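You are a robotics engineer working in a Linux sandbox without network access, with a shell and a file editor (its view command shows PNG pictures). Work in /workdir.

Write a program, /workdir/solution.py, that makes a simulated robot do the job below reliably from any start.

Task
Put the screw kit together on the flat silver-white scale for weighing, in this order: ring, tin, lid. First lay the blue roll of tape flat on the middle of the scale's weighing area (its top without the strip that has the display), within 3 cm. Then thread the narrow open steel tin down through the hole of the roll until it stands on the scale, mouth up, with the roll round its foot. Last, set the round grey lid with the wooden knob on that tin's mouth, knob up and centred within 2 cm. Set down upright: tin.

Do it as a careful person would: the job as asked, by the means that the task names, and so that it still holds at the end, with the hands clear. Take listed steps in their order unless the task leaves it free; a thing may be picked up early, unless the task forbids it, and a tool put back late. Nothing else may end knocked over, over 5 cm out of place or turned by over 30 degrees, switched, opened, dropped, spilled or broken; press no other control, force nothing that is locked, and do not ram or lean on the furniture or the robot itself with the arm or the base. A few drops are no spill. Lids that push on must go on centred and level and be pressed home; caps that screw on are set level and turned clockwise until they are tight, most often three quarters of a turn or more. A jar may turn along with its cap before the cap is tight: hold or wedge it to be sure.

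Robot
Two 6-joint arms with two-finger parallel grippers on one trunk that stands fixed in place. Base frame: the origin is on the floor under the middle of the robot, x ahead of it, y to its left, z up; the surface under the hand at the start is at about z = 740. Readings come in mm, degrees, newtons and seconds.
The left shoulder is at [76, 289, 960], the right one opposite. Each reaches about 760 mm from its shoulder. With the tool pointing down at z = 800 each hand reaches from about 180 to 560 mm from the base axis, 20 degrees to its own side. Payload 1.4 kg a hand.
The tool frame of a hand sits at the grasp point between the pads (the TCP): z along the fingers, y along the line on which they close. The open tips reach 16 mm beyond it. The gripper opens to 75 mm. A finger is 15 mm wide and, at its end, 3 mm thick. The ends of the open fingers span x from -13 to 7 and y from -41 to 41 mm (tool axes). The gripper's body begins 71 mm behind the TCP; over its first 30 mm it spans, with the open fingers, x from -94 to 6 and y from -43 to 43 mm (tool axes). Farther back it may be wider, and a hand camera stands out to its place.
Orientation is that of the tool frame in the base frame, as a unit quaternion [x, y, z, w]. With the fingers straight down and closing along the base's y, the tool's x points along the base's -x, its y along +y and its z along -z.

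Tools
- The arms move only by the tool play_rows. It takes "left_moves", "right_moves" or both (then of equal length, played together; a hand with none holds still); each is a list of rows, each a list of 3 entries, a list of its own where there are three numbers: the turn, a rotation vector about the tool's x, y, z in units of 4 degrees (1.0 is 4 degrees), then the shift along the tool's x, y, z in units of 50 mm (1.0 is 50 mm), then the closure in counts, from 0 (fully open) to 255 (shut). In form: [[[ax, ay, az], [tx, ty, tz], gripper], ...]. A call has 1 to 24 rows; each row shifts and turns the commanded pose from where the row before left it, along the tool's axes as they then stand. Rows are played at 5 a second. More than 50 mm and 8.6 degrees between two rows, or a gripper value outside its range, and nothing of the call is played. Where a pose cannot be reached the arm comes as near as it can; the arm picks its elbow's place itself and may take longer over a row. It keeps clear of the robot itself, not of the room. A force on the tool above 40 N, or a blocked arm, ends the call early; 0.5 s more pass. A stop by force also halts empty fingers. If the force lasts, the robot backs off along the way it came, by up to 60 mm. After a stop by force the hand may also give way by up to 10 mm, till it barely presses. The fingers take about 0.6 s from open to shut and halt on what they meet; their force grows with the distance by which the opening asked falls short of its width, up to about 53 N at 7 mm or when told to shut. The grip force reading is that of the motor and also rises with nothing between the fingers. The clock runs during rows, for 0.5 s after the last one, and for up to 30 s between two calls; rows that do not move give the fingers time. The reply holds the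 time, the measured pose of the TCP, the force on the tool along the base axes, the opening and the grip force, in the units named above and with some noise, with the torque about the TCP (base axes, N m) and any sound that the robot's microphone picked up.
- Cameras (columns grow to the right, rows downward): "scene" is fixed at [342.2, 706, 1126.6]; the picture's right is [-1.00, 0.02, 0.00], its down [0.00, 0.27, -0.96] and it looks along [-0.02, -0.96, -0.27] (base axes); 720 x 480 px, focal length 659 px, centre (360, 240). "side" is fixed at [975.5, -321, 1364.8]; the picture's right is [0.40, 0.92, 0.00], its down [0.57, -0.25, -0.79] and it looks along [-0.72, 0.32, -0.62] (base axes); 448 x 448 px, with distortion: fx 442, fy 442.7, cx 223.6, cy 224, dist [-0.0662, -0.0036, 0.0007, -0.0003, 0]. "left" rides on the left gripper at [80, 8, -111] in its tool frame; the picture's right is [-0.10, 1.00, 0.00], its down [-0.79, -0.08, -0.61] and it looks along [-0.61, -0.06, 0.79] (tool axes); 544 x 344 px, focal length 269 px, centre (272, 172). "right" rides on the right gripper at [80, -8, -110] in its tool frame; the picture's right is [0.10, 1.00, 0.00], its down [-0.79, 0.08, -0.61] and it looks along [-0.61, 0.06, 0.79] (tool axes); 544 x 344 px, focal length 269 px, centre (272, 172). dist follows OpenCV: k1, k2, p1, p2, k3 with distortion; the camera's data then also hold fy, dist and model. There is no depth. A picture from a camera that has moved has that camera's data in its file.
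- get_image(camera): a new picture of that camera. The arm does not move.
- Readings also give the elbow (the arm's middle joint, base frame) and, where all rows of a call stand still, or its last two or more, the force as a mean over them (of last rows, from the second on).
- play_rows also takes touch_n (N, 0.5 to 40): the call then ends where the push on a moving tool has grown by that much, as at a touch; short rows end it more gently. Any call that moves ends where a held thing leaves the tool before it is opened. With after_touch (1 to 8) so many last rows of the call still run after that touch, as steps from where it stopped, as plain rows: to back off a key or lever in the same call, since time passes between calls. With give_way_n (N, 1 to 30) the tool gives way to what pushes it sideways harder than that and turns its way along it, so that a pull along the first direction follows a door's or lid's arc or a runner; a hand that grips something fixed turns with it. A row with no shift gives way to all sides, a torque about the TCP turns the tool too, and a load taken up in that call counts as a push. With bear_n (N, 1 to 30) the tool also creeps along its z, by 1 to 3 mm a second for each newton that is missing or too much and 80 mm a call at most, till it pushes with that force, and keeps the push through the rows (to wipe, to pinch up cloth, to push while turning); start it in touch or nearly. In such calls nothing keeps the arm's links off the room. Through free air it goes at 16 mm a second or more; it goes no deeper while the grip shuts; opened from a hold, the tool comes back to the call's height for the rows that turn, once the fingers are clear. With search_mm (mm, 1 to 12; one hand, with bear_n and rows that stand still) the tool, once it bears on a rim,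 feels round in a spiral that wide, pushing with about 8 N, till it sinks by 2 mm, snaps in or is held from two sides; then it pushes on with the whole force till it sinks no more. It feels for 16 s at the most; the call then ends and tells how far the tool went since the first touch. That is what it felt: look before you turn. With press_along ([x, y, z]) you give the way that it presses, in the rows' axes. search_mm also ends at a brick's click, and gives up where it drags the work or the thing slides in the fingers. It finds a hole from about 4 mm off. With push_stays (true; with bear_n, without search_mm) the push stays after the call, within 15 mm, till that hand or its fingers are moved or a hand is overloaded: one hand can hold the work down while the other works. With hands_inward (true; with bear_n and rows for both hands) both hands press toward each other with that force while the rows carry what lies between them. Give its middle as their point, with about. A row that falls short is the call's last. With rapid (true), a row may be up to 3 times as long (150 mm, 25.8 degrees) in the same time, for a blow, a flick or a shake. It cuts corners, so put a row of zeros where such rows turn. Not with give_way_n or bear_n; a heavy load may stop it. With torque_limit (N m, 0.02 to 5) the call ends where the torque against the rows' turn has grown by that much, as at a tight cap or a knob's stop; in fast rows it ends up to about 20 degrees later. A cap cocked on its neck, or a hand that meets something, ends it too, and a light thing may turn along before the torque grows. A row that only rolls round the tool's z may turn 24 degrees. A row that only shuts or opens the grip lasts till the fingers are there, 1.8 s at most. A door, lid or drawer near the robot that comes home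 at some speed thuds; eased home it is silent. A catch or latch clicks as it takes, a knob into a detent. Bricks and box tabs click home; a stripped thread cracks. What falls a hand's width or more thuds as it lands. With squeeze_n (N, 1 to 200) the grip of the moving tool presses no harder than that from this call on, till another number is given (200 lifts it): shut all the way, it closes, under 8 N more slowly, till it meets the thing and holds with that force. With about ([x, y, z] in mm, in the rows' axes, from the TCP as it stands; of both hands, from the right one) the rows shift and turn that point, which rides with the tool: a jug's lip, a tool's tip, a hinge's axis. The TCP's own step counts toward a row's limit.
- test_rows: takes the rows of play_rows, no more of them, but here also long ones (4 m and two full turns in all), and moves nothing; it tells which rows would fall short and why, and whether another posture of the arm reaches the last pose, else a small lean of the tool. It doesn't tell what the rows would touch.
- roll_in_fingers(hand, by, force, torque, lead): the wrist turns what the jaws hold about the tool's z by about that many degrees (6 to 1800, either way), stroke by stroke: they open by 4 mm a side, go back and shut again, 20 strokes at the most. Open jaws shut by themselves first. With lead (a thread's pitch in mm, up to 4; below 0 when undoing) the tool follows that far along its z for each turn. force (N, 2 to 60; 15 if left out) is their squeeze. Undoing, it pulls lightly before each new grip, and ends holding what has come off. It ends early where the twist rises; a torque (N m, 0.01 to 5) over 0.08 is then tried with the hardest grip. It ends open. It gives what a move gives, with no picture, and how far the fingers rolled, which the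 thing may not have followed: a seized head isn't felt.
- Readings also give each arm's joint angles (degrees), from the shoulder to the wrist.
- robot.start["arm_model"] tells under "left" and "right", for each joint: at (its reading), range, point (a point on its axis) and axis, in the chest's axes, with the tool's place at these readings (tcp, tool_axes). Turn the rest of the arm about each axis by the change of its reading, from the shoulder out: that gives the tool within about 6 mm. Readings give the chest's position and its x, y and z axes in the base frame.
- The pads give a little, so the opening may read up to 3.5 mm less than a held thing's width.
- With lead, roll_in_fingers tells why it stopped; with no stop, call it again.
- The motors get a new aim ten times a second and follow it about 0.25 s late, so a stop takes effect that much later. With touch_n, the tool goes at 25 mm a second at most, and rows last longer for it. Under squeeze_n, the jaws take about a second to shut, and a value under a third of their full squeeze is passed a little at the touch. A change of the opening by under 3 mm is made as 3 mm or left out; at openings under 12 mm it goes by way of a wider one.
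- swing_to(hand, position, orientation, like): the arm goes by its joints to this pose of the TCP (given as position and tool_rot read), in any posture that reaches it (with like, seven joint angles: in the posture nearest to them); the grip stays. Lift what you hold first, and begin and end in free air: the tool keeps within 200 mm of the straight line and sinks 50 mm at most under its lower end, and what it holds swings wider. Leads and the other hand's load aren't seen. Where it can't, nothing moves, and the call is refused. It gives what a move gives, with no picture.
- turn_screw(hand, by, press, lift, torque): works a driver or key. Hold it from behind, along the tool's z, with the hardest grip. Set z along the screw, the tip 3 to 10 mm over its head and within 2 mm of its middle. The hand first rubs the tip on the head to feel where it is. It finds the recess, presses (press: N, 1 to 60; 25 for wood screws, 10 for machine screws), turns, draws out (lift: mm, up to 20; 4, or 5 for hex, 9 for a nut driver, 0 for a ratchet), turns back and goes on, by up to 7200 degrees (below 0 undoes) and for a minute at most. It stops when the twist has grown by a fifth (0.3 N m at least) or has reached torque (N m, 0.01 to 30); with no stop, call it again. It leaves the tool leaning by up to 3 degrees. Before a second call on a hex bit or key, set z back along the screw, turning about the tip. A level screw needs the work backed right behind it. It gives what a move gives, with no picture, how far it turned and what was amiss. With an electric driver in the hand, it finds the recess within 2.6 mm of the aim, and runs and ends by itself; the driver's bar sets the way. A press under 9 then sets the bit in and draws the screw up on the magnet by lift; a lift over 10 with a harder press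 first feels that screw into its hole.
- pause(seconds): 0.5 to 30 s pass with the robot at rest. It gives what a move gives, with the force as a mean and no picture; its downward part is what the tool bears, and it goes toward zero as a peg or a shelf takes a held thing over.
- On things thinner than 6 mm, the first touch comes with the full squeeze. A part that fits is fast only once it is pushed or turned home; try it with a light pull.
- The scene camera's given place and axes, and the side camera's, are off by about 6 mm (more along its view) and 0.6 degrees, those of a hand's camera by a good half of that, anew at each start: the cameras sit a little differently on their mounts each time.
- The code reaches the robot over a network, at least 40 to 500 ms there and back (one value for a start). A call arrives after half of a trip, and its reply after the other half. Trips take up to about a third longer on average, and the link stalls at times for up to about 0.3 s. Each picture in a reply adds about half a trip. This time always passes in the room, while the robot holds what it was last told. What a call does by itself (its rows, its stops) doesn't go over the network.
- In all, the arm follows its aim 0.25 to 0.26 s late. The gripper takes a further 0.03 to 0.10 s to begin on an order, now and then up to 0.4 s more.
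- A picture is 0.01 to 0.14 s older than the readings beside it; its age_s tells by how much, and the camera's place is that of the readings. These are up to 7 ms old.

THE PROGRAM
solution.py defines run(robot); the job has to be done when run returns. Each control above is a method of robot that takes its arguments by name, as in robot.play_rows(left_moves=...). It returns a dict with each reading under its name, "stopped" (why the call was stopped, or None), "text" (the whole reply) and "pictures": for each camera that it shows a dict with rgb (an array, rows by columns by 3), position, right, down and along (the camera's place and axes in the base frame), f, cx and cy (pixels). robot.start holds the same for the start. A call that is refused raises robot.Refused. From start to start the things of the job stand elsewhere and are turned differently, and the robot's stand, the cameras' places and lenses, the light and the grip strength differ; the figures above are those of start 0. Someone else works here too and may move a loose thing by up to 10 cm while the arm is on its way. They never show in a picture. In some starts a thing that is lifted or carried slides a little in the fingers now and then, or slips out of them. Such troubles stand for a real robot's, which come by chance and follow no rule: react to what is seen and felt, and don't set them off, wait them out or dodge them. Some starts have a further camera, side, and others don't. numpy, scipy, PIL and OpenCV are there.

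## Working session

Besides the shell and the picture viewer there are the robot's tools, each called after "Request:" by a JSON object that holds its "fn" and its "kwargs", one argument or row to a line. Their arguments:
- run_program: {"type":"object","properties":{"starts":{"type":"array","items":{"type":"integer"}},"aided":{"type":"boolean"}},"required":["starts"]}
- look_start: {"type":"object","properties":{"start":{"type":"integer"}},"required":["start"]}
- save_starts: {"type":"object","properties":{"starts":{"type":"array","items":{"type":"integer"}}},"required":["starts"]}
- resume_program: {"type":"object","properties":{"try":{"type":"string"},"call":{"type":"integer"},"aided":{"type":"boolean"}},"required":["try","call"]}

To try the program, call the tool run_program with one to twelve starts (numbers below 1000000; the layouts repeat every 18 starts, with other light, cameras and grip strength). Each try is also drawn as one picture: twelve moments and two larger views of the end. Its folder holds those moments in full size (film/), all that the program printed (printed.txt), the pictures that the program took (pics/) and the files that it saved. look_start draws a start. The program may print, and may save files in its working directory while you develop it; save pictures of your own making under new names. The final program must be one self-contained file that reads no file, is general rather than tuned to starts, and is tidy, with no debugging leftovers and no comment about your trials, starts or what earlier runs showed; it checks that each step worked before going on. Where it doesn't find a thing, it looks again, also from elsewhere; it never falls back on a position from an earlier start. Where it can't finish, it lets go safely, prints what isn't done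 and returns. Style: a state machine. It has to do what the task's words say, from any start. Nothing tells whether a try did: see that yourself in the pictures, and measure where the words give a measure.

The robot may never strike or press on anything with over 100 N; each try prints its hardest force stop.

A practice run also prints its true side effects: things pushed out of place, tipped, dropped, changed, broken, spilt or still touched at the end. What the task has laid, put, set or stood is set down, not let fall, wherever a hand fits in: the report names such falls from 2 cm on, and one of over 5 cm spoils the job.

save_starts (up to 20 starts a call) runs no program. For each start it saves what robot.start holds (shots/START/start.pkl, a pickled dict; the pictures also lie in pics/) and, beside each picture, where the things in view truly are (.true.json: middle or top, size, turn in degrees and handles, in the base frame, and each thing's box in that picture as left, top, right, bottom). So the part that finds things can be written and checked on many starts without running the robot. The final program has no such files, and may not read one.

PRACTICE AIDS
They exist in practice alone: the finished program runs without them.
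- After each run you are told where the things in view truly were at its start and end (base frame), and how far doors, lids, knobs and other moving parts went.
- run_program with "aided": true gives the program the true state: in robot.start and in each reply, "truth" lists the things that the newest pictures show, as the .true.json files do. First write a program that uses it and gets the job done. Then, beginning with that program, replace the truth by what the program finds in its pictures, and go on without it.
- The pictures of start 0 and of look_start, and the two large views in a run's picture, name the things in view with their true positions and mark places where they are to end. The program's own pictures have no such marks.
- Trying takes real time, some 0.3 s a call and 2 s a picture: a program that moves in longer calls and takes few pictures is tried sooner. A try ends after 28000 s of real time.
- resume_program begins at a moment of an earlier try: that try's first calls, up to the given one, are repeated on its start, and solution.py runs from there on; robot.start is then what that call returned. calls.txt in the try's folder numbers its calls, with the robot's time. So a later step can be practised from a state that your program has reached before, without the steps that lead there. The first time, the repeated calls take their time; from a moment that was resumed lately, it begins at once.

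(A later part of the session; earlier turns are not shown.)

```bash
cd /workdir && cat src/h_job.py
```

```text
# ---------------------------------------------------------------- the job

ORDER = (ROLL, TIN, LID)
STEPS = {ROLL: "the roll is not seen lying on the middle of the scale",
         TIN: "the tin is not seen standing in the roll",
         LID: "the lid is not seen sitting on the tin"}
LID_SEAT = 75.0
RIM = {ROLL: 0.0, TIN: ROLL.height, LID: TIN.height - LID_SEAT}
AIM = {ROLL: 4.0, TIN: 1.6, LID: 3.0}
SQUEEZE = 35.0
TRAVEL_Z = 975.0
LOOKOUTS = [(400, 330, -35, 10), (330, 170, 0, 0), (330, 390, -15, 20), (430, 220, -25, 25)]
MOST_PICKS, MOST_SET_DOWNS, MOST_HALTS = 8, 5, 12


class Job:
    """A state machine: each state is a method that returns the next one, or None at the end."""

    def __init__(self, robot):
        self.robot = robot
        self.arms = {side: Arm(robot, side) for side in ("left", "right")}
        self.world = World(robot, self.arms)
        self.planner = Planner(self.world)
        self.first_places = {}
        self.grasp = self.spot = self.direction = None
        self.failed_grasps = []
        self.picks = dict.fromkeys(ORDER, 0)
        self.set_downs = self.hunts = self.halts = 0

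    def run(self):
        state = self.survey
        while state:
            trace("==", state.__name__)
            try:
                state = state()
            except Halted as halt:
                print(f"While in '{state.__name__}', {halt}.")
                self.halts += 1
                state = self.recover if self.halts <= MOST_HALTS else self.report

    # ------------------------------------------------------------ goals and checks

    def pan(self):
        return self.world.pose(SCALE).out(SCALE.pan)

    def place_for(self, shape):
        """Where the middle of a thing's foot belongs; the roll's a little nearer if the reach is short."""
        if shape is ROLL:
            way = min((arm.points[0] - self.pan() for arm in self.arms.values()), key=flat) * [1, 1, 0]
            return self.pan() + unit(way) * np.clip(flat(way) - 675, 0, 14)
        if shape is TIN:
            return np.r_[self.world.pose(ROLL).p[:2], LEVELS[1]]
        return self.world.pose(TIN).p + UP * LID_SEAT

    def goal(self):
        return self.place_for(self.grasp.shape) if self.spot is None else self.spot

    def rim(self):
        """How high above its goal the held thing's foot has to pass a rim."""
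        return RIM[self.grasp.shape] if self.spot is None else 0.0

    def is_done(self, shape):
        world = self.world
        if not all(s in world.things for s in (SCALE, *ORDER[:ORDER.index(shape) + 1])):
            return False
        pose = world.pose(shape)
        miss = pose.p - (self.pan() if shape is ROLL else self.place_for(shape))
        threaded = shape is ROLL and self.is_done(TIN)
        allowed = {ROLL: 27 if threaded else 22, TIN: 9, LID: 14}[shape]
        return flat(miss) < allowed and abs(miss[2]) < 6 and pose.tilt() < 6

    def in_the_way(self, shape):
        """The uppermost of the later things that lie on or in this one, or at its place."""
        for other in reversed(ORDER[ORDER.index(shape) + 1:]):
            if other in self.world.things:
                there, room = self.world.pose(other).p, shape.radius + other.radius
                if flat(there - self.world.pose(shape).p) < room - 12 or flat(there - self.place_for(shape)) < room:
                    return other
        return None

    # ------------------------------------------------------------ moves that states share

    def park(self, arm, pose=None):
        """Lifts the empty hand and takes it to where its camera overlooks the scale."""
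        if pose is None and SCALE in self.world.things:
            x, y = self.pan()[:2] + (-210, arm.sign * 330)
            pose = Pose([np.clip(x, 360, 470), np.clip(y, -400, 400), TRAVEL_Z], tool_turn(-arm.sign * 60, 35))
        here, pose = arm.pose, pose or self.lookout(arm, 0)
        inward = unit((arm.points[0] - here.p) * [1, 1, 0]) * np.clip(flat(here.p - arm.points[0]) - 560, 0, 90)
        arm.follow([Pose(np.r_[(here.p + inward)[:2], max(here.p[2], TRAVEL_Z - 20)], here.R), pose], 200)
        arm.get_in_step()

    @staticmethod
    def lookout(arm, number):
        x, y, direction, pitch = LOOKOUTS[number % len(LOOKOUTS)]
        return Pose([x, arm.sign * y, TRAVEL_Z], tool_turn(arm.sign * direction, pitch))

    def draw_back(self):
        """Takes the open fingers away from round a thing."""
        arm = self.grasp.arm
        back = -unit(arm.pose.R[:, 2] * [1, 1, 0])
        away = {ROLL: UP * 50, TIN: UP * 35 + back * 60, LID: UP * 40 + back * 30}[self.grasp.shape]
        arm.follow([arm.pose.moved(away)], 50)

    def hand_for(self, foot):
        """The hand's pose that holds the thing upright with its foot there."""
        world = self.world
        R = world.pose(world.held).leaning().R.T @ world.holder.pose.R
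        R = yaw(self.direction + 90 - azimuth(R[:, 1])) @ R
        return Pose(foot - R @ world.grip.p, R)

    def look_at_held(self):
        """Looks, and tells the way from the held thing's foot to its goal."""
        self.world.look()
        if not self.grasp.holds():
            raise Halted(f"the {self.grasp.shape.name} left the fingers")
        miss = self.goal() - self.world.pose(self.grasp.shape).p
        trace("miss", miss, round(self.world.pose(self.grasp.shape).tilt(), 1))
        return miss

    # ------------------------------------------------------------ states: finding and choosing

    def survey(self):
        self.world.look(self.robot.start["pictures"])
        if SCALE not in self.world.things:
            return self.hunt
        for arm in self.arms.values():
            self.park(arm)
        return self.decide

    def decide(self):
        world = self.world
        world.look()
        for shape in world.things:
            self.first_places.setdefault(shape, world.pose(shape).p)
        shape = next((s for s in ORDER if not self.is_done(s)), None)
        needed = (SCALE, *ORDER[:ORDER.index(shape or LID) + 1])
        if not all(world.seen[s] for s in needed):
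            return self.hunt
        if shape is None:
            return self.report
        if self.hunts:
            self.hunts = 0
            for arm in self.arms.values():
                self.park(arm)
        if not self.plan(shape) and not (shape is TIN and self.plan(ROLL)):
            return self.report
        self.picks[self.grasp.shape] += 1
        return self.approach if self.picks[self.grasp.shape] <= MOST_PICKS else self.report

    def plan(self, shape):
        """Chooses the grasp and the goal for a thing, or first for what is in its way."""
        blocker = self.in_the_way(shape)
        self.spot = self.planner.free_spot(blocker, self.first_places[blocker]) if blocker else None
        goal, rim = (self.spot, 0.0) if blocker else (self.place_for(shape), RIM[shape])
        grasp = self.planner.choose(blocker or shape, goal, rim + 12, self.failed_grasps)
        self.grasp = grasp or self.grasp
        return grasp is not None

    def hunt(self):
        if self.hunts == len(LOOKOUTS):
            return self.report
        for arm in self.arms.values():
            self.park(arm, self.lookout(arm, self.hunts))
        self.hunts += 1
        return self.decide

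    # ------------------------------------------------------------ states: taking

    def approach(self):
        grasp, world = self.grasp, self.world
        arm, planned = grasp.arm, world.pose(grasp.shape)
        arm.opening = grasp.opening
        ready = grasp.ready(planned)
        above = Pose([*ready.p[:2], max(ready.p[2] + 60, 900)], ready.R)
        for waypoints, speed in ((self.planner.route(arm, above, 35), 170), ([ready], 80)):
            arm.follow(waypoints, speed)
            world.look()
            if not world.seen[grasp.shape] or np.linalg.norm(world.pose(grasp.shape).p - planned.p) > 12:
                return self.withdraw
        return self.reach

    def reach(self):
        """Brings the fingers round the thing, as long as the hand's own camera shows where it is."""
        grasp, world = self.grasp, self.world
        arm, shape, planned = grasp.arm, grasp.shape, world.pose(grasp.shape)
        across = np.cross(UP, heading(grasp.direction))
        for pose_for, sideways, tries in ((grasp.close_by, 1.5 if shape is TIN else 4, 4), (grasp.hand, 5, 2)):
            if arm.side not in world.seen[shape]:
                self.failed_grasps.append(grasp)
                return self.withdraw
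            for _ in range(tries):
                arm.settle(pose_for(world.pose(shape)), 1.5, 40, 2)
                world.look()
                if np.linalg.norm(world.pose(shape).p - planned.p) > 12:
                    return self.withdraw
                miss = pose_for(world.pose(shape)).p - arm.pose.p
                trace("miss", yaw(-grasp.direction) @ miss)
                if abs(miss @ across) < sideways and np.linalg.norm(miss) < 4.5:
                    break
            if np.linalg.norm(miss) > 8:
                self.failed_grasps.append(grasp)
                return self.withdraw
        return self.take

    def take(self):
        grasp, world = self.grasp, self.world
        arm, shape = grasp.arm, grasp.shape
        arm.grip(0.0, squeeze_n=SQUEEZE)
        trace("width", arm.width)
        if not grasp.holds():
            self.failed_grasps.append(grasp)
            arm.grip(grasp.opening)
            return self.withdraw
        pose, across = world.pose(shape), arm.pose.R[:, 1] * [1, 1, 0]
        world.pick(arm, shape, pose.moved(across * (across @ (arm.pose.p - grasp.hand(pose).p))))
        self.set_downs = 0
        arm.follow([arm.pose.moved(UP * 18)], 40)
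        self.look_at_held()
        return self.carry

    def withdraw(self):
        self.draw_back()
        self.park(self.grasp.arm)
        return self.decide

    # ------------------------------------------------------------ states: setting down

    def can_set_down(self):
        """Whether the goal is still as it should be and within reach; notes the best way to come at it."""
        earlier = ORDER[:ORDER.index(self.grasp.shape)] if self.spot is None else ()
        cost, self.direction = self.planner.set_down_direction(self.grasp, self.goal(), self.rim() + 12)
        return cost < BARRED and all(map(self.is_done, earlier)) and self.set_downs < MOST_SET_DOWNS

    def carry(self):
        arm, shape = self.grasp.arm, self.grasp.shape
        if not self.can_set_down() and self.spot is None:
            self.spot, self.set_downs = self.planner.free_spot(shape, self.first_places[shape]), 0
            return self.carry
        self.set_downs += 1
        goal = self.goal()
        arm.follow(self.planner.route(arm, self.hand_for(goal + UP * (self.rim() + 20)), 16), 120)
        self.look_at_held()
        return self.carry if flat(self.goal() - goal) > 10 else self.align

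    def align(self):
        """Holds the thing upright just above its goal, or above the rim that it has to pass."""
        arm, shape, world = self.grasp.arm, self.grasp.shape, self.world
        hover, goal = self.rim() + 10, self.goal()
        for attempt in range(6):
            arm.settle(self.hand_for(self.goal() + UP * hover), 1.5, 40, 2)
            miss = self.look_at_held()
            if flat(self.goal() - goal) > 10:
                break
            lenience = 1 + 0.2 * attempt
            if world.seen[shape] and flat(miss) < AIM[shape] * lenience and world.pose(shape).tilt() < 2 * lenience:
                return self.lower
        return self.carry if self.set_downs < MOST_SET_DOWNS or self.spot is None else self.lower

    def lower(self):
        """Goes down in steps, and on only where the thing is seen to have passed the rim."""
        arm, shape, world = self.grasp.arm, self.grasp.shape, self.world
        rim = self.rim()
        for height in (rim - 9, 3, -2, -4, -7) if rim > 15 else (5, -2, -4, -7):
            arm.follow([self.hand_for(self.goal() + UP * height)], 30)
            miss = self.look_at_held()
            if -miss[2] < 1.5 and world.seen[shape]:
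                return self.release
            if rim and (-miss[2] > rim - 2.5 or world.pose(shape).tilt() > 7):
                break
        if self.spot is not None:
            return self.release
        arm.follow([arm.pose.moved(UP * (rim + 12 + miss[2]))], 40)
        self.look_at_held()
        return self.carry

    def release(self):
        grasp, world = self.grasp, self.world
        rest = Pose([*world.pose(grasp.shape).p[:2], self.goal()[2]])
        grasp.arm.grip(grasp.opening)
        world.let_go(rest)
        return self.withdraw

    # ------------------------------------------------------------ states: when something went wrong

    def recover(self):
        """After a stop: goes on with a thing that is still held, else gets clear and looks anew."""
        grasp, world = self.grasp, self.world
        if world.held:
            grasp.arm.grip(0.0)
            if grasp.holds():
                grasp.arm.follow([grasp.arm.pose.moved(UP * 15)], 40)
                self.look_at_held()
                if world.seen[grasp.shape] and np.linalg.norm(
                        grasp.hand(world.pose(grasp.shape).leaning(), azimuth(grasp.arm.pose.R[:, 2])).p
                        - grasp.arm.pose.p) < 15:
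                    return self.carry
                self.spot = self.planner.free_spot(grasp.shape, self.first_places[grasp.shape])
                return self.carry
            world.let_go()
        for arm in self.arms.values():
            if not arm.in_step or grasp and arm is grasp.arm:
                if grasp and arm.width > 3:
                    arm.grip(grasp.opening)
                arm.follow([arm.pose.moved(UP * 50)], 50)
                arm.opening = OPEN
                self.park(arm)
        return self.decide

    def report(self):
        missing = [STEPS[shape] for shape in ORDER if not (self.is_done(shape) and self.world.seen[shape])]
        print("Not done: " + "; ".join(missing) + "." if missing else "Done: roll, tin and lid are on the scale.")


def run(robot):
    Job(robot).run()
```

```bash
cd /workdir && cat tr.sh && ls runs runs/006* && for s in 2 3 6; do echo "=== $s"; cat runs/006_start$s/printed.txt | tail -30; done
```

```text
#!/bin/bash
# tr.sh RUN FROM TO WHAT(regex of thing) : compact trace between look numbers
python3 - "$@" <<'PY'
import sys,re
r,a,b=sys.argv[1],int(sys.argv[2]),int(sys.argv[3]);what=sys.argv[4] if len(sys.argv)>4 else '\\*';opt=sys.argv[5] if len(sys.argv)>5 else ''
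n=0;out=[]
for l in open(f'/workdir/runs/{r}/trace.txt'):
    l=re.sub(r'\[ +','[',re.sub(r' +',' ',l.rstrip())) if not l.startswith('    ') else '\t'+re.sub(r'\[ +','[',re.sub(r' +',' ',l.strip()))
    if l.startswith('look#'):
        n=int(l[5:].split()[0]);p=l.split(' | ');l=' | '.join([p[0]]+[x for x in p[1:] if re.search(what,x)])
    elif l.startswith('\thands'):
        if 'h' not in opt: continue
    elif l.startswith('\tmove'):
        if 'm' not in opt: continue
    elif l.startswith(('\troll','\ttin','\tlid','\tscale')):
        if 'q' not in opt or not re.search(what,l): continue
    elif l.startswith(('TEXT','mount')): continue
    if a<=n<=b: out.append(l[:200])
print('\n'.join(out).replace('\nmiss',' miss').replace('\n== ',' == '))
PY
runs:
002_start9
003_start0
004_start1
004_start14
004_start4
004_start9
005_start1
005_start4
006_start2
006_start3
006_start5
006_start6
006_start7
006_start9

runs/006_start2:
calls.txt
film
film.png
log.pkl
pics
printed.txt
solution.py
trace.txt

runs/006_start3:
calls.txt
film
film.png
log.pkl
pics
printed.txt
solution.py
trace.txt

runs/006_start5:
calls.txt
film
film.png
log.pkl
pics
printed.txt
solution.py
trace.txt

runs/006_start6:
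calls.txt
film
film.png
log.pkl
pics
printed.txt
solution.py
trace.txt

runs/006_start7:
calls.txt
film
film.png
log.pkl
pics
printed.txt
solution.py
trace.txt

runs/006_start9:
calls.txt
film
film.png
log.pkl
pics
printed.txt
solution.py
trace.txt
=== 2
While in 'carry', the left arm stopped in row 8 (left hand): the held thing left the tool; the commanded pose is now the measured one.
Not done: the tin is not seen standing in the roll.
=== 3
While in 'carry', the left arm stopped in row 13 (left hand): the held thing left the tool; the commanded pose is now the measured one.
While in 'carry', the left arm stopped in row 6 (left hand): the held thing left the tool; the commanded pose is now the measured one.
While in 'take', the left arm stopped in row 2 (left hand): the held thing left the tool; the commanded pose is now the measured one.
Done: roll, tin and lid are on the scale.
=== 6
  File "<frozen runpy>", line 88, in _run_code
  File "solution.py", line 1588, in run
    _run(_Recorder(robot))
    ~~~~^^^^^^^^^^^^^^^^^^
  File "solution.py", line 1508, in run
    Job(robot).run()
    ~~~~~~~~~~~~~~^^
  File "solution.py", line 1227, in run
    state = state()
  File "solution.py", line 1458, in lower
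    miss = self.look_at_held()
  File "solution.py", line 1306, in look_at_held
    self.world.look()
    ~~~~~~~~~~~~~~~^^
  File "solution.py", line 984, in look
    found = self.sight(shape, views, things)
  File "solution.py", line 968, in sight
    best = max(best, search_askew(views, shape, places, others), key=total_merit)
                     ~~~~~~~~~~~~^^^^^^^^^^^^^^^^^^^^^^^^^^^^^^
  File "solution.py", line 604, in search_askew
    matches = [m for m in fit(pairs, (14, 8, 6, 4, 3, 2), others) if merit(m) > 0]
                          ~~~^^^^^^^^^^^^^^^^^^^^^^^^^^^^^^^^^^^^
  File "solution.py", line 476, in fit
    matches = [Match(view, thing, reach, [o for o in others if o.shape is not thing.shape])
               ~~~~~^^^^^^^^^^^^^^^^^^^^^^^^^^^^^^^^^^^^^^^^^^^^^^^^^^^^^^^^^^^^^^^^^^^^^^^
  File "solution.py", line 362, in __init__
    kinds = np.concatenate([[part[0]] * len(part[1]) for part in parts])
ValueError: need at least one array to concatenate
```

```bash
cd /workdir && ./tr.sh 006_start2 1 60 'roll|tin|lid' q | cut -c1-230 | head -150
```

```text
look#1 t=0 | roll [312 -4 752] 0 srld d[6 3 0] T0 | tin [384 272 785] 0 srld d[7 2 0] T0 | lid [336 -147 762] 0 srd d[6 3 0] T0 == decide
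	roll of tape scene:0.91/1.00 side:0.99/1.00 left:0.99/1.00 right:0.97/1.00
	tin scene:0.92/1.00 side:0.93/1.00 left:0.92/0.59 right:0.57/1.00
	lid scene:0.86/0.96 side:0.89/0.92 left:0.79/0.91 right:0.69/0.82
look#2 t=14 | roll [312 -4 752] 0 sdlr d[6 3 0] T0 | tin [384 272 785] 0 sdlr d[7 2 0] T0 | lid [336 -146 762] 0 sdlr d[6 4 0] T0
plan roll of tape [603.8 22.3 758. ] ('left', 43, 1, -50, 0.4) == approach
	roll of tape scene:0.91/1.00 side:0.99/1.00 left:0.99/0.41 right:0.97/1.00
	tin scene:0.91/1.00 side:0.93/1.00 left:0.00/0.00 right:0.57/0.86
	lid scene:0.87/0.96 side:0.88/0.92 left:0.84/0.96 right:0.69/0.82
look#3 t=24 | roll [312 -4 752] 0 sdlr d[6 3 0] T0 | tin [384 272 785] 0 sdr d[7 2 0] T0 | lid [336 -146 762] 0 sdlr d[6 4 0] T0
	roll of tape scene:0.94/0.77 side:0.99/0.93 left:0.93/0.99 right:0.97/1.00
	tin scene:0.89/1.00 side:0.93/1.00 left:0.00/0.00 right:0.49/0.42
	lid scene:0.86/0.96 side:0.87/0.92 left:0.85/0.71 right:0.71/0.82
look#4 t=28 | roll [312 -4 752] 0 sdlr d[6 3 0] T0 | tin [384 272 785] 0 sd d[7 2 0] T0 | lid [336 -147 762] 0 sdlr d[6 3 0] T0 == reach
	roll of tape scene:0.96/0.61 side:0.98/0.88 left:0.92/0.95 right:0.96/0.90
	tin scene:0.91/1.00 side:0.93/1.00 left:0.00/0.00 right:0.00/0.02
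	lid scene:0.87/0.96 side:0.87/0.92 left:0.88/0.65 right:0.71/0.82
look#5 t=31 | roll [312 -4 752] 0 sdlr d[6 3 0] T0 | tin [384 272 785] 0 sd d[7 2 0] T0 | lid [336 -146 762] 0 sdlr d[6 4 0] T0 miss [0. -0. -0.3]
	roll of tape scene:0.96/0.54 side:0.98/0.85 left:0.89/0.88 right:0.95/0.85
	tin scene:0.91/1.00 side:0.93/1.00 left:0.00/0.00 right:0.00/0.00
	lid scene:0.86/0.96 side:0.87/0.92 left:0.83/0.27 right:0.72/0.82
look#6 t=34 | roll [312 -4 752] 0 sdlr d[6 3 0] T0 | tin [384 272 785] 0 sd d[7 2 0] T0 | lid [336 -146 762] 0 sdlr d[6 4 0] T0 miss [0.1 0. 0.2] == take
width 17.6
	roll of tape scene:0.95/0.60 side:0.98/0.63 left:0.81/0.80 right:0.95/0.76
	tin scene:0.91/1.00 side:0.93/1.00 left:0.00/0.00 right:0.58/0.18
	lid scene:0.87/0.96 side:0.89/0.92 left:0.88/0.66 right:0.70/0.81
look#7 t=39 | roll* [310 0 764] 2 sdlr d[6 3 0] T2 | tin [384 272 785] 0 sd d[7 2 0] T0 | lid [336 -146 762] 0 sdlr d[6 4 0] T0 miss [294.5 22. 6.3] 2.0 == carry
STOPPED stopped in row 8 (left hand): the held thing left the tool; the commanded pose is now the measured one == recover == decide
	searched roll of tape scene:0.44 side:0.49 left:0.49 right:0.47
	tin scene:0.91/1.00 side:0.93/1.00 left:0.91/0.55 right:0.57/1.00
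	lid scene:0.86/0.96 side:0.88/0.92 left:0.80/0.96 right:0.63/0.82
look#8 t=51 | roll [380 -7 752] 0 sdlr d[6 3 0] T0 | tin [383 272 785] 0 sdlr d[6 2 0] T0 | lid [336 -146 762] 0 sdlr d[6 4 0] T0
plan roll of tape [603.7 22.3 758. ] ('left', 43, -1, -44, 0.4) == approach
	roll of tape scene:0.96/1.00 side:0.99/1.00 left:0.98/0.35 right:0.96/1.00
	tin scene:0.91/1.00 side:0.94/1.00 left:0.00/0.00 right:0.49/0.70
	lid scene:0.88/0.96 side:0.89/0.92 left:0.81/0.88 right:0.64/0.82
look#9 t=61 | roll [380 -7 752] 0 sdlr d[6 3 0] T0 | tin [384 272 785] 0 sd d[7 2 0] T0 | lid [336 -146 762] 0 sdlr d[6 4 0] T0
	roll of tape scene:0.96/1.00 side:0.98/0.93 left:0.88/0.88 right:0.96/0.93
	tin scene:0.91/1.00 side:0.93/1.00 left:0.00/0.00 right:0.56/0.37
	lid scene:0.87/0.96 side:0.87/0.92 left:0.85/0.93 right:0.60/0.82
look#10 t=64 | roll [380 -7 752] 0 sdlr d[6 3 0] T0 | tin [383 272 785] 0 sdr d[6 2 0] T0 | lid [336 -146 762] 0 sdlr d[6 4 0] T0 == reach
	roll of tape scene:0.97/0.89 side:0.98/0.88 left:0.86/0.87 right:0.93/0.64
	tin scene:0.91/1.00 side:0.93/1.00 left:0.00/0.00 right:0.00/0.00
	lid scene:0.87/0.96 side:0.85/0.92 left:0.85/0.83 right:0.63/0.82
look#11 t=68 | roll [380 -7 752] 0 sdlr d[6 3 0] T0 | tin [384 272 785] 0 sd d[7 2 0] T0 | lid [336 -146 762] 0 sdlr d[6 4 0] T0 miss [0.3 1.1 0.2]
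	roll of tape scene:0.97/0.81 side:0.98/0.85 left:0.82/0.91 right:0.91/0.58
	tin scene:0.91/1.00 side:0.93/1.00 left:0.00/0.00 right:0.53/0.18
	lid scene:0.86/0.96 side:0.84/0.92 left:0.84/0.46 right:0.66/0.82
look#12 t=71 | roll [380 -7 752] 0 sdlr d[6 3 0] T0 | tin [384 272 785] 0 sd d[7 2 0] T0 | lid [336 -146 762] 0 sdlr d[6 4 0] T0 miss [0.1 0.2 0.1] == take
width 17.2
	roll of tape scene:0.97/0.82 side:0.99/0.64 left:0.81/0.85 right:0.98/0.60
	tin scene:0.91/1.00 side:0.93/1.00 left:0.00/0.00 right:0.00/0.05
	lid scene:0.87/0.96 side:0.84/0.92 left:0.84/0.97 right:0.65/0.82
look#13 t=76 | roll* [377 -4 763] 2 sdlr d[6 3 0] T1 | tin [384 272 785] 0 sd d[7 2 0] T0 | lid [336 -146 762] 0 sdlr d[6 4 0] T0 miss [226.8 26.4 7.4] 1.6 == carry
	roll of tape scene:0.99/0.81 side:0.99/0.49 left:0.84/0.83 right:0.88/0.53
	tin scene:0.91/1.00 side:0.84/0.62 left:0.00/0.00 right:0.56/1.00
	lid scene:0.00/0.09 side:0.89/0.92 left:0.00/0.00 right:0.60/0.82
look#14 t=80 | roll* [602 18 791] 3 sdlr d[6 2 1] T4 | tin [383 272 785] 0 sdr d[6 2 0] T0 | lid [336 -146 762] 0 dr d[6 4 0] T0 miss [2.2 4.2 -20.5] 3.5 == align
	roll of tape scene:0.98/0.82 side:0.99/0.47 left:0.87/0.83 right:0.91/0.53
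	tin scene:0.90/1.00 side:0.88/0.57 left:0.00/0.00 right:0.56/1.00
	lid scene:0.00/0.00 side:0.89/0.92 left:0.00/0.00 right:0.63/0.82
look#15 t=83 | roll* [605 21 781] 0 sdlr d[6 2 1] T1 | tin [383 272 785] 0 sdr d[6 2 0] T0 | lid [336 -146 762] 0 dr d[6 4 0] T0 miss [-0.9 0.8 -10.7] 0.3 == lower
	roll of tape scene:0.97/0.82 side:0.99/0.47 left:0.86/0.83 right:0.86/0.54
	tin scene:0.91/1.00 side:0.88/0.57 left:0.00/0.00 right:0.56/1.00
	lid scene:0.00/0.00 side:0.89/0.92 left:0.00/0.00 right:0.62/0.82
look#16 t=86 | roll* [605 22 775] 0 sdlr d[5 2 0] T0 | tin [383 272 785] 0 sdr d[6 2 0] T0 | lid [336 -146 762] 0 dr d[6 4 0] T0 miss [-0.9 -0.7 -5.1] 0.2
	roll of tape scene:0.94/0.82 side:0.99/0.49 left:0.78/0.83 right:0.83/0.51
	tin scene:0.90/1.00 side:0.85/0.62 left:0.00/0.00 right:0.57/1.00
	lid scene:0.00/0.00 side:0.89/0.92 left:0.00/0.00 right:0.62/0.82
look#17 t=88 | roll* [606 22 771] 0 sdlr d[6 2 0] T0 | tin [383 272 785] 0 sdr d[6 2 0] T0 | lid [336 -146 762] 0 dr d[6 4 0] T0 miss [-1.6 -0.6 -1.1] 0.3 == release == withdraw == decide
	roll of tape scene:0.97/1.00 side:0.99/1.00 left:0.85/0.93 right:0.71/1.00
	tin scene:0.91/1.00 side:0.93/1.00 left:0.92/0.62 right:0.57/1.00
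	lid scene:0.87/0.96 side:0.88/0.92 left:0.79/0.96 right:0.59/0.82
look#18 t=97 | roll [606 22 770] 0 sdlr d[6 2 0] T0 | tin [383 272 785] 0 sdlr d[6 2 0] T0 | lid [336 -146 762] 0 sdlr d[6 4 0] T0
plan tin [605.7 22.2 758. ] ('right', 52, 0, 71, np.float64(0.08)) == approach
	roll of tape scene:0.97/1.00 side:0.99/1.00 left:0.83/0.93 right:0.00/0.00
	tin scene:0.91/1.00 side:0.88/0.72 left:0.91/0.62 right:0.89/0.76
	lid scene:0.83/0.96 side:0.89/0.92 left:0.02/0.59 right:0.00/0.00
look#19 t=105 | roll [606 22 770] 0 sdl d[6 2 0] T0 | tin [383 272 785] 0 sdlr d[6 2 0] T0 | lid [336 -146 762] 0 sd d[6 4 0] T0
	roll of tape scene:0.97/1.00 side:0.99/1.00 left:0.82/0.93 right:0.00/0.00
	tin scene:0.89/1.00 side:0.89/0.55 left:0.90/0.62 right:0.66/1.00
	lid scene:0.82/0.96 side:0.88/0.92 left:0.00/0.00 right:0.00/0.00
look#20 t=108 | roll [605 22 770] 0 sdl d[5 2 0] T0 | tin [383 272 785] 0 sdlr d[6 2 0] T0 | lid [336 -146 762] 0 sd d[6 4 0] T0 == reach
	roll of tape scene:0.97/1.00 side:0.99/1.00 left:0.83/0.92 right:0.00/0.00
	tin scene:0.86/0.88 side:0.84/0.35 left:0.82/0.62 right:0.84/1.00
	lid scene:0.80/0.96 side:0.86/0.92 left:0.00/0.00 right:0.00/0.00
look#21 t=113 | roll [605 22 770] 0 sdl d[5 2 0] T0 | tin [383 272 785] 0 sdlr d[6 2 0] T0 | lid [336 -146 762] 0 sd d[6 4 0] T0 miss [-1.8 0.9 -0.8]
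	roll of tape scene:0.97/1.00 side:0.99/1.00 left:0.79/0.80 right:0.00/0.00
	tin scene:0.92/0.64 side:0.75/0.20 left:0.88/0.44 right:0.92/0.71
	lid scene:0.81/0.96 side:0.82/0.92 left:0.00/0.00 right:0.00/0.00
look#22 t=116 | roll [605 22 770] 0 sdl d[5 2 0] T0 | tin [383 272 785] 0 slrd d[6 2 0] T0 | lid [336 -146 762] 0 sd d[6 4 0] T0 miss [0.2 -0.1 0.5] == take
width 68.0
	roll of tape scene:0.97/1.00 side:0.99/1.00 left:0.75/0.91 right:0.00/0.00
	tin scene:0.90/0.62 side:0.82/0.22 left:0.95/0.38 right:0.81/0.64
	lid scene:0.81/0.96 side:0.82/0.92 left:0.00/0.00 right:0.00/0.00
look#23 t=121 | roll [605 22 770] 0 sdl d[5 2 0] T0 | tin* [379 266 789] 2 slrd d[6 2 1] T2 | lid [336 -146 762] 0 sd d[6 4 0] T0 miss [226.8 -242.9 14.1] 2.1 == carry
	roll of tape scene:0.01/0.78 side:0.00/0.57 left:0.05/0.71 right:0.04/0.18
	searched roll of tape scene:0.46 side:0.48
	tin scene:0.91/0.81 side:0.50/0.45 left:0.36/0.67 right:0.59/0.63
	lid scene:0.95/0.20 side:0.89/0.92 left:0.83/0.96 right:0.00/0.00
look#24 t=127 | roll [654 -34 770] 0 sdl d[5 2 0] T0 | tin* [601 34 823] 3 sdr d[4 2 1] T3 | lid [336 -146 762] 0 dls d[6 4 0] T0 miss [55. -68.8 -20.4] 2.8 == carry == carry
	roll of tape scene:0.98/1.00 side:0.99/1.00 left:0.82/0.79 right:0.00/0.00
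	tin scene:0.89/0.67 side:0.85/0.45 left:0.80/0.42 right:0.49/0.62
	lid scene:0.79/0.96 side:0.84/0.92 left:0.00/0.00 right:0.00/0.00
look#25 t=134 | roll [654 -34 770] 0 sdl d[4 2 0] T0 | tin* [397 268 788] 4 sdl d[6 2 1] T4 | lid [336 -146 762] 0 sd d[6 4 0] T0 miss [-16.6 3.4 -3.4] 4.0 == align
	roll of tape scene:0.98/1.00 side:0.99/1.00 left:0.81/0.79 right:0.00/0.00
	tin scene:0.92/0.68 side:0.92/0.38 left:0.92/0.38 right:0.83/0.62
	lid scene:0.79/0.96 side:0.82/0.92 left:0.00/0.00 right:0.00/0.00
look#26 t=137 | roll [654 -34 770] 0 sdl d[4 2 0] T0 | tin* [383 271 793] 0 sdlr d[6 2 0] T0 | lid [336 -146 762] 0 sd d[6 4 0] T0 miss [0.6 0.8 -8.2] 0.1 == lower
	roll of tape scene:0.98/1.00 side:0.99/1.00 left:0.81/0.79 right:0.00/0.00
	tin scene:0.90/0.70 side:0.91/0.41 left:0.93/0.41 right:0.82/0.61
	lid scene:0.79/0.96 side:0.83/0.92 left:0.00/0.00 right:0.00/0.00
look#27 t=139 | roll [654 -34 770] 0 sdl d[4 2 0] T0 | tin* [382 272 791] 0 sdlr d[7 2 1] T0 | lid [336 -146 762] 0 sd d[6 4 0] T0 miss [2. -0.2 -6.4] 0.3
	roll of tape scene:0.98/1.00 side:0.99/1.00 left:0.79/0.79 right:0.00/0.00
	tin scene:0.96/0.72 side:0.90/0.42 left:0.93/0.40 right:0.81/0.61
	lid scene:0.79/0.96 side:0.82/0.92 left:0.00/0.00 right:0.00/0.00
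look#28 t=141 | roll [654 -34 770] 0 sdl d[4 2 0] T0 | tin* [384 273 786] 0 sdlr d[7 2 1] T0 | lid [336 -146 762] 0 sd d[6 4 0] T0 miss [-0.5 -1. -1.1] 0.4 == release == withdraw == decide
	roll of tape scene:0.99/1.00 side:0.99/1.00 left:0.86/0.79 right:0.50/1.00
	tin scene:0.93/1.00 side:0.93/1.00 left:0.92/0.62 right:0.62/1.00
	lid scene:0.86/0.96 side:0.88/0.92 left:0.82/0.96 right:0.59/0.77
look#29 t=150 | roll [654 -34 770] 0 sdl d[4 2 0] T0 | tin [384 274 785] 0 sdlr d[6 2 0] T0 | lid [336 -146 762] 0 sdlr d[6 4 0] T0
plan roll of tape [604. 22. 758.] ('right', 46, 1, 34, np.float64(0.83)) == approach
	roll of tape scene:0.99/1.00 side:0.99/0.96 left:0.82/0.79 right:0.97/0.42
	tin scene:0.93/1.00 side:0.93/1.00 left:0.91/0.62 right:0.00/0.00
	lid scene:0.80/0.74 side:0.88/0.92 left:0.82/0.96 right:0.00/0.00
look#30 t=170 | roll [655 -34 770] 0 sdlr d[5 2 0] T0 | tin [384 273 785] 0 sdl d[6 1 0] T0 | lid [336 -146 762] 0 sdl d[6 4 0] T0
	roll of tape scene:0.99/1.00 side:0.98/0.83 left:0.77/0.57 right:0.85/1.00
	tin scene:0.93/1.00 side:0.93/1.00 left:0.91/0.62 right:0.00/0.00
	lid scene:0.99/0.10 side:0.88/0.92 left:0.82/0.96 right:0.00/0.00
look#31 t=173 | roll [655 -34 770] 0 sdlr d[5 2 0] T0 | tin [384 273 785] 0 sdl d[6 1 0] T0 | lid [336 -146 762] 0 dls d[6 4 0] T0 == reach
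	roll of tape scene:0.99/0.93 side:0.99/0.71 left:0.77/0.38 right:0.55/0.95
	tin scene:0.93/1.00 side:0.93/1.00 left:0.92/0.62 right:0.00/0.00
	lid scene:0.00/0.00 side:0.89/0.92 left:0.85/0.96 right:0.00/0.00
look#32 t=177 | roll [654 -34 770] 0 sdlr d[4 2 0] T0 | tin [384 273 785] 0 sdl d[6 1 0] T0 | lid [336 -146 762] 0 dl d[6 4 0] T0 miss [-0. 0.1 3.5]
	roll of tape scene:0.99/0.92 side:0.98/0.64 left:0.71/0.29 right:0.24/0.93
	tin scene:0.93/1.00 side:0.93/1.00 left:0.91/0.62 right:0.00/0.00
	lid scene:0.00/0.00 side:0.89/0.92 left:0.84/0.96 right:0.00/0.00
look#33 t=180 | roll [654 -34 770] 0 sdl d[4 2 0] T0 | tin [384 273 785] 0 sdl d[6 1 0] T0 | lid [336 -146 762] 0 dl d[6 4 0] T0 miss [0.4 -1.3 3.2] == take
width 17.7
	roll of tape scene:0.96/0.76 side:0.99/0.68 left:0.82/0.39 right:0.51/0.87
	tin scene:0.93/1.00 side:0.93/1.00 left:0.91/0.62 right:0.00/0.00
	lid scene:0.00/0.00 side:0.88/0.92 left:0.82/0.96 right:0.00/0.00
look#34 t=186 | roll* [649 -34 777] 2 sdlr d[5 3 -1] T2 | tin [384 273 785] 0 sdl d[6 1 0] T0 | lid [336 -146 762] 0 dl d[6 4 0] T0 miss [-45.3 56.3 -6.8] 2.2 == carry
	roll of tape scene:0.98/0.78 side:0.98/0.77 left:0.93/0.44 right:0.32/0.90
	tin scene:0.93/1.00 side:0.93/0.95 left:0.91/0.62 right:0.00/0.00
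	lid scene:0.81/0.74 side:0.89/0.92 left:0.84/0.96 right:0.00/0.00
look#35 t=188 | roll* [605 21 791] 5 sdl d[6 2 0] T5 | tin [384 273 785] 0 sdl d[6 1 0] T0 | lid [336 -146 762] 0 sdl d[6 4 0] T0 miss [-1.2 -0.1 -20.5] 4.5 == align
	roll of tape scene:0.98/0.76 side:0.98/0.75 left:0.95/0.50 right:0.52/0.85
	tin scene:0.93/1.00 side:0.94/1.00 left:0.90/0.62 right:0.00/0.00
	lid scene:0.81/0.75 side:0.89/0.92 left:0.83/0.96 right:0.00/0.00
```

```bash
cd /workdir && ./tr.sh 006_start2 52 90 'tin|lid' q | cut -c1-200 | tail -60
```

```text
look#73 t=367 | tin* [603 22 803] 1 sdlr d[6 1 0] T0 | lid [336 -146 762] 0 dl d[6 4 0] T0 miss [2.2 0.5 -0.3] 0.5 == release == withdraw == decide
	tin scene:0.91/0.75 side:0.84/0.83 left:0.74/0.74 right:0.72/0.74
	lid scene:0.85/0.96 side:0.89/0.92 left:0.78/0.96 right:0.64/0.82
look#74 t=376 | tin [602 23 803] 0 sdlr d[5 2 0] T0 | lid [336 -146 762] 0 sdlr d[6 4 0] T0
plan lid [602.2 22.7 833. ] ('left', 43, 0, -58, 0.0) == approach
	tin scene:0.90/0.75 side:0.82/0.82 left:0.00/0.00 right:0.68/0.74
	lid scene:0.86/0.96 side:0.87/0.92 left:0.74/0.59 right:0.62/0.82
look#75 t=382 | tin [602 23 803] 0 sdr d[5 2 0] T0 | lid [336 -146 762] 0 sdlr d[6 4 0] T0
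	tin scene:0.85/0.75 side:0.84/0.82 left:0.00/0.00 right:0.71/0.74
	lid scene:0.79/0.96 side:0.79/0.92 left:0.80/0.95 right:0.61/0.82
look#76 t=386 | tin [602 23 803] 0 sdr d[5 2 0] T0 | lid [336 -146 762] 0 sdlr d[6 4 0] T0 == reach
	tin scene:0.87/0.75 side:0.84/0.83 left:0.00/0.00 right:0.69/0.74
	lid scene:0.78/0.78 side:0.83/0.81 left:0.79/0.85 right:0.61/0.78
look#77 t=389 | tin [602 23 803] 0 sdr d[5 2 0] T0 | lid [337 -147 762] 0 sdlr d[7 3 0] T0 miss [1.5 0.6 0.2]
	tin scene:0.87/0.75 side:0.84/0.82 left:0.00/0.00 right:0.64/0.74
	lid scene:0.71/0.46 side:0.80/0.78 left:0.87/0.96 right:0.69/0.72
look#78 t=392 | tin [602 23 803] 0 sdr d[5 2 0] T0 | lid [336 -147 762] 0 sdlr d[6 3 0] T0 miss [-1.5 -1.7 0.2] == take
width 19.9
	tin scene:0.88/0.75 side:0.84/0.83 left:0.00/0.00 right:0.69/0.74
	lid scene:0.79/0.47 side:0.83/0.44 left:0.86/0.78 right:0.49/0.40
look#79 t=397 | tin [602 23 803] 0 sdr d[5 2 0] T0 | lid* [337 -145 777] 0 sdl d[6 3 0] T1 miss [265.5 167.3 77.9] 0.4 == carry
	tin scene:0.88/0.55 side:0.80/0.22 left:0.91/0.19 right:0.71/0.62
	lid scene:0.75/0.44 side:0.46/0.40 left:0.91/0.80 right:0.80/0.50
look#80 t=403 | tin [602 23 803] 0 sdrl d[5 2 0] T0 | lid* [599 18 893] 1 slrd d[5 2 0] T1 miss [2.8 4.8 -38.5] 0.7 == align
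	tin scene:0.61/0.45 side:0.71/0.21 left:0.62/0.12 right:0.72/0.48
	lid scene:0.85/0.45 side:0.71/0.43 left:0.91/0.80 right:0.72/0.50
look#81 t=406 | tin [603 23 803] 0 srd d[6 2 0] T0 | lid* [601 23 879] 0 sdlr d[5 1 0] T0 miss [1.2 0. -24.5] 0.2 == lower
	tin scene:0.70/0.20 side:0.65/0.11 left:0.00/0.09 right:0.68/0.19
	lid scene:0.88/0.45 side:0.72/0.43 left:0.91/0.79 right:0.65/0.48
look#82 t=409 | tin [602 23 803] 0 sdr d[5 2 0] T0 | lid* [602 23 860] 0 sdlr d[5 1 1] T0 miss [-0.2 -0.6 -4.8] 0.3
	tin scene:0.00/0.47 side:0.00/0.39 left:0.00/0.35 right:0.00/0.46
	searched tin
	askew tin
	lid scene:0.85/0.45 side:0.66/0.43 left:0.93/0.79 right:0.67/0.48
look#83 t=411 | tin [602 23 803] 0 d[5 2 0] T0 | lid* [603 23 856] 0 sdlr d[5 1 1] T0 miss [-1.4 -0.4 -1.1] 0.4 == release == withdraw == decide
	tin scene:0.00/0.46 side:0.00/0.42 left:0.00/0.46 right:0.00/0.46
	searched tin
	askew tin
	lid scene:0.90/0.97 side:0.83/0.93 left:0.80/0.86 right:0.66/0.98
look#84 t=426 | tin [602 23 803] 0 d[5 2 0] T0 | lid [603 23 856] 1 sdlr d[5 1 1] T0 == hunt == decide
	tin scene:0.00/0.47 side:0.00/0.41 left:0.00/0.19 right:0.00/0.08
	searched tin
	askew tin
	lid scene:0.92/0.97 side:0.81/0.93 left:0.72/0.18 right:0.77/0.11
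look#85 t=438 | tin [602 23 803] 0 d[5 2 0] T0 | lid [603 23 856] 1 sdl d[5 1 1] T0 == hunt == decide
	tin scene:0.00/0.47 side:0.00/0.41 left:0.00/0.00 right:0.00/0.00
	searched tin
	askew tin
	lid scene:0.90/0.97 side:0.74/0.93 left:0.00/0.00 right:0.00/0.00
look#86 t=448 | tin [602 23 803] 0 d[5 2 0] T0 | lid [603 23 856] 1 sd d[5 1 1] T0 == hunt == decide
	tin scene:0.00/0.46 side:0.00/0.41 left:0.00/0.26 right:0.00/0.34
	searched tin
	askew tin
	lid scene:0.87/0.97 side:0.72/0.93 left:0.92/0.27 right:0.71/0.53
look#87 t=459 | tin [602 23 803] 0 d[5 2 0] T0 | lid [603 23 856] 0 sdlr d[5 1 1] T0 == hunt == decide
	tin scene:0.00/0.47 side:0.00/0.42 left:0.00/0.28 right:0.00/0.24
	searched tin
	askew tin
	lid scene:0.92/0.97 side:0.82/0.93 left:0.84/0.35 right:0.75/0.26
look#88 t=469 | tin [602 23 803] 0 d[5 2 0] T0 | lid [603 23 856] 0 sdlr d[5 1 1] T0 == hunt == report
```

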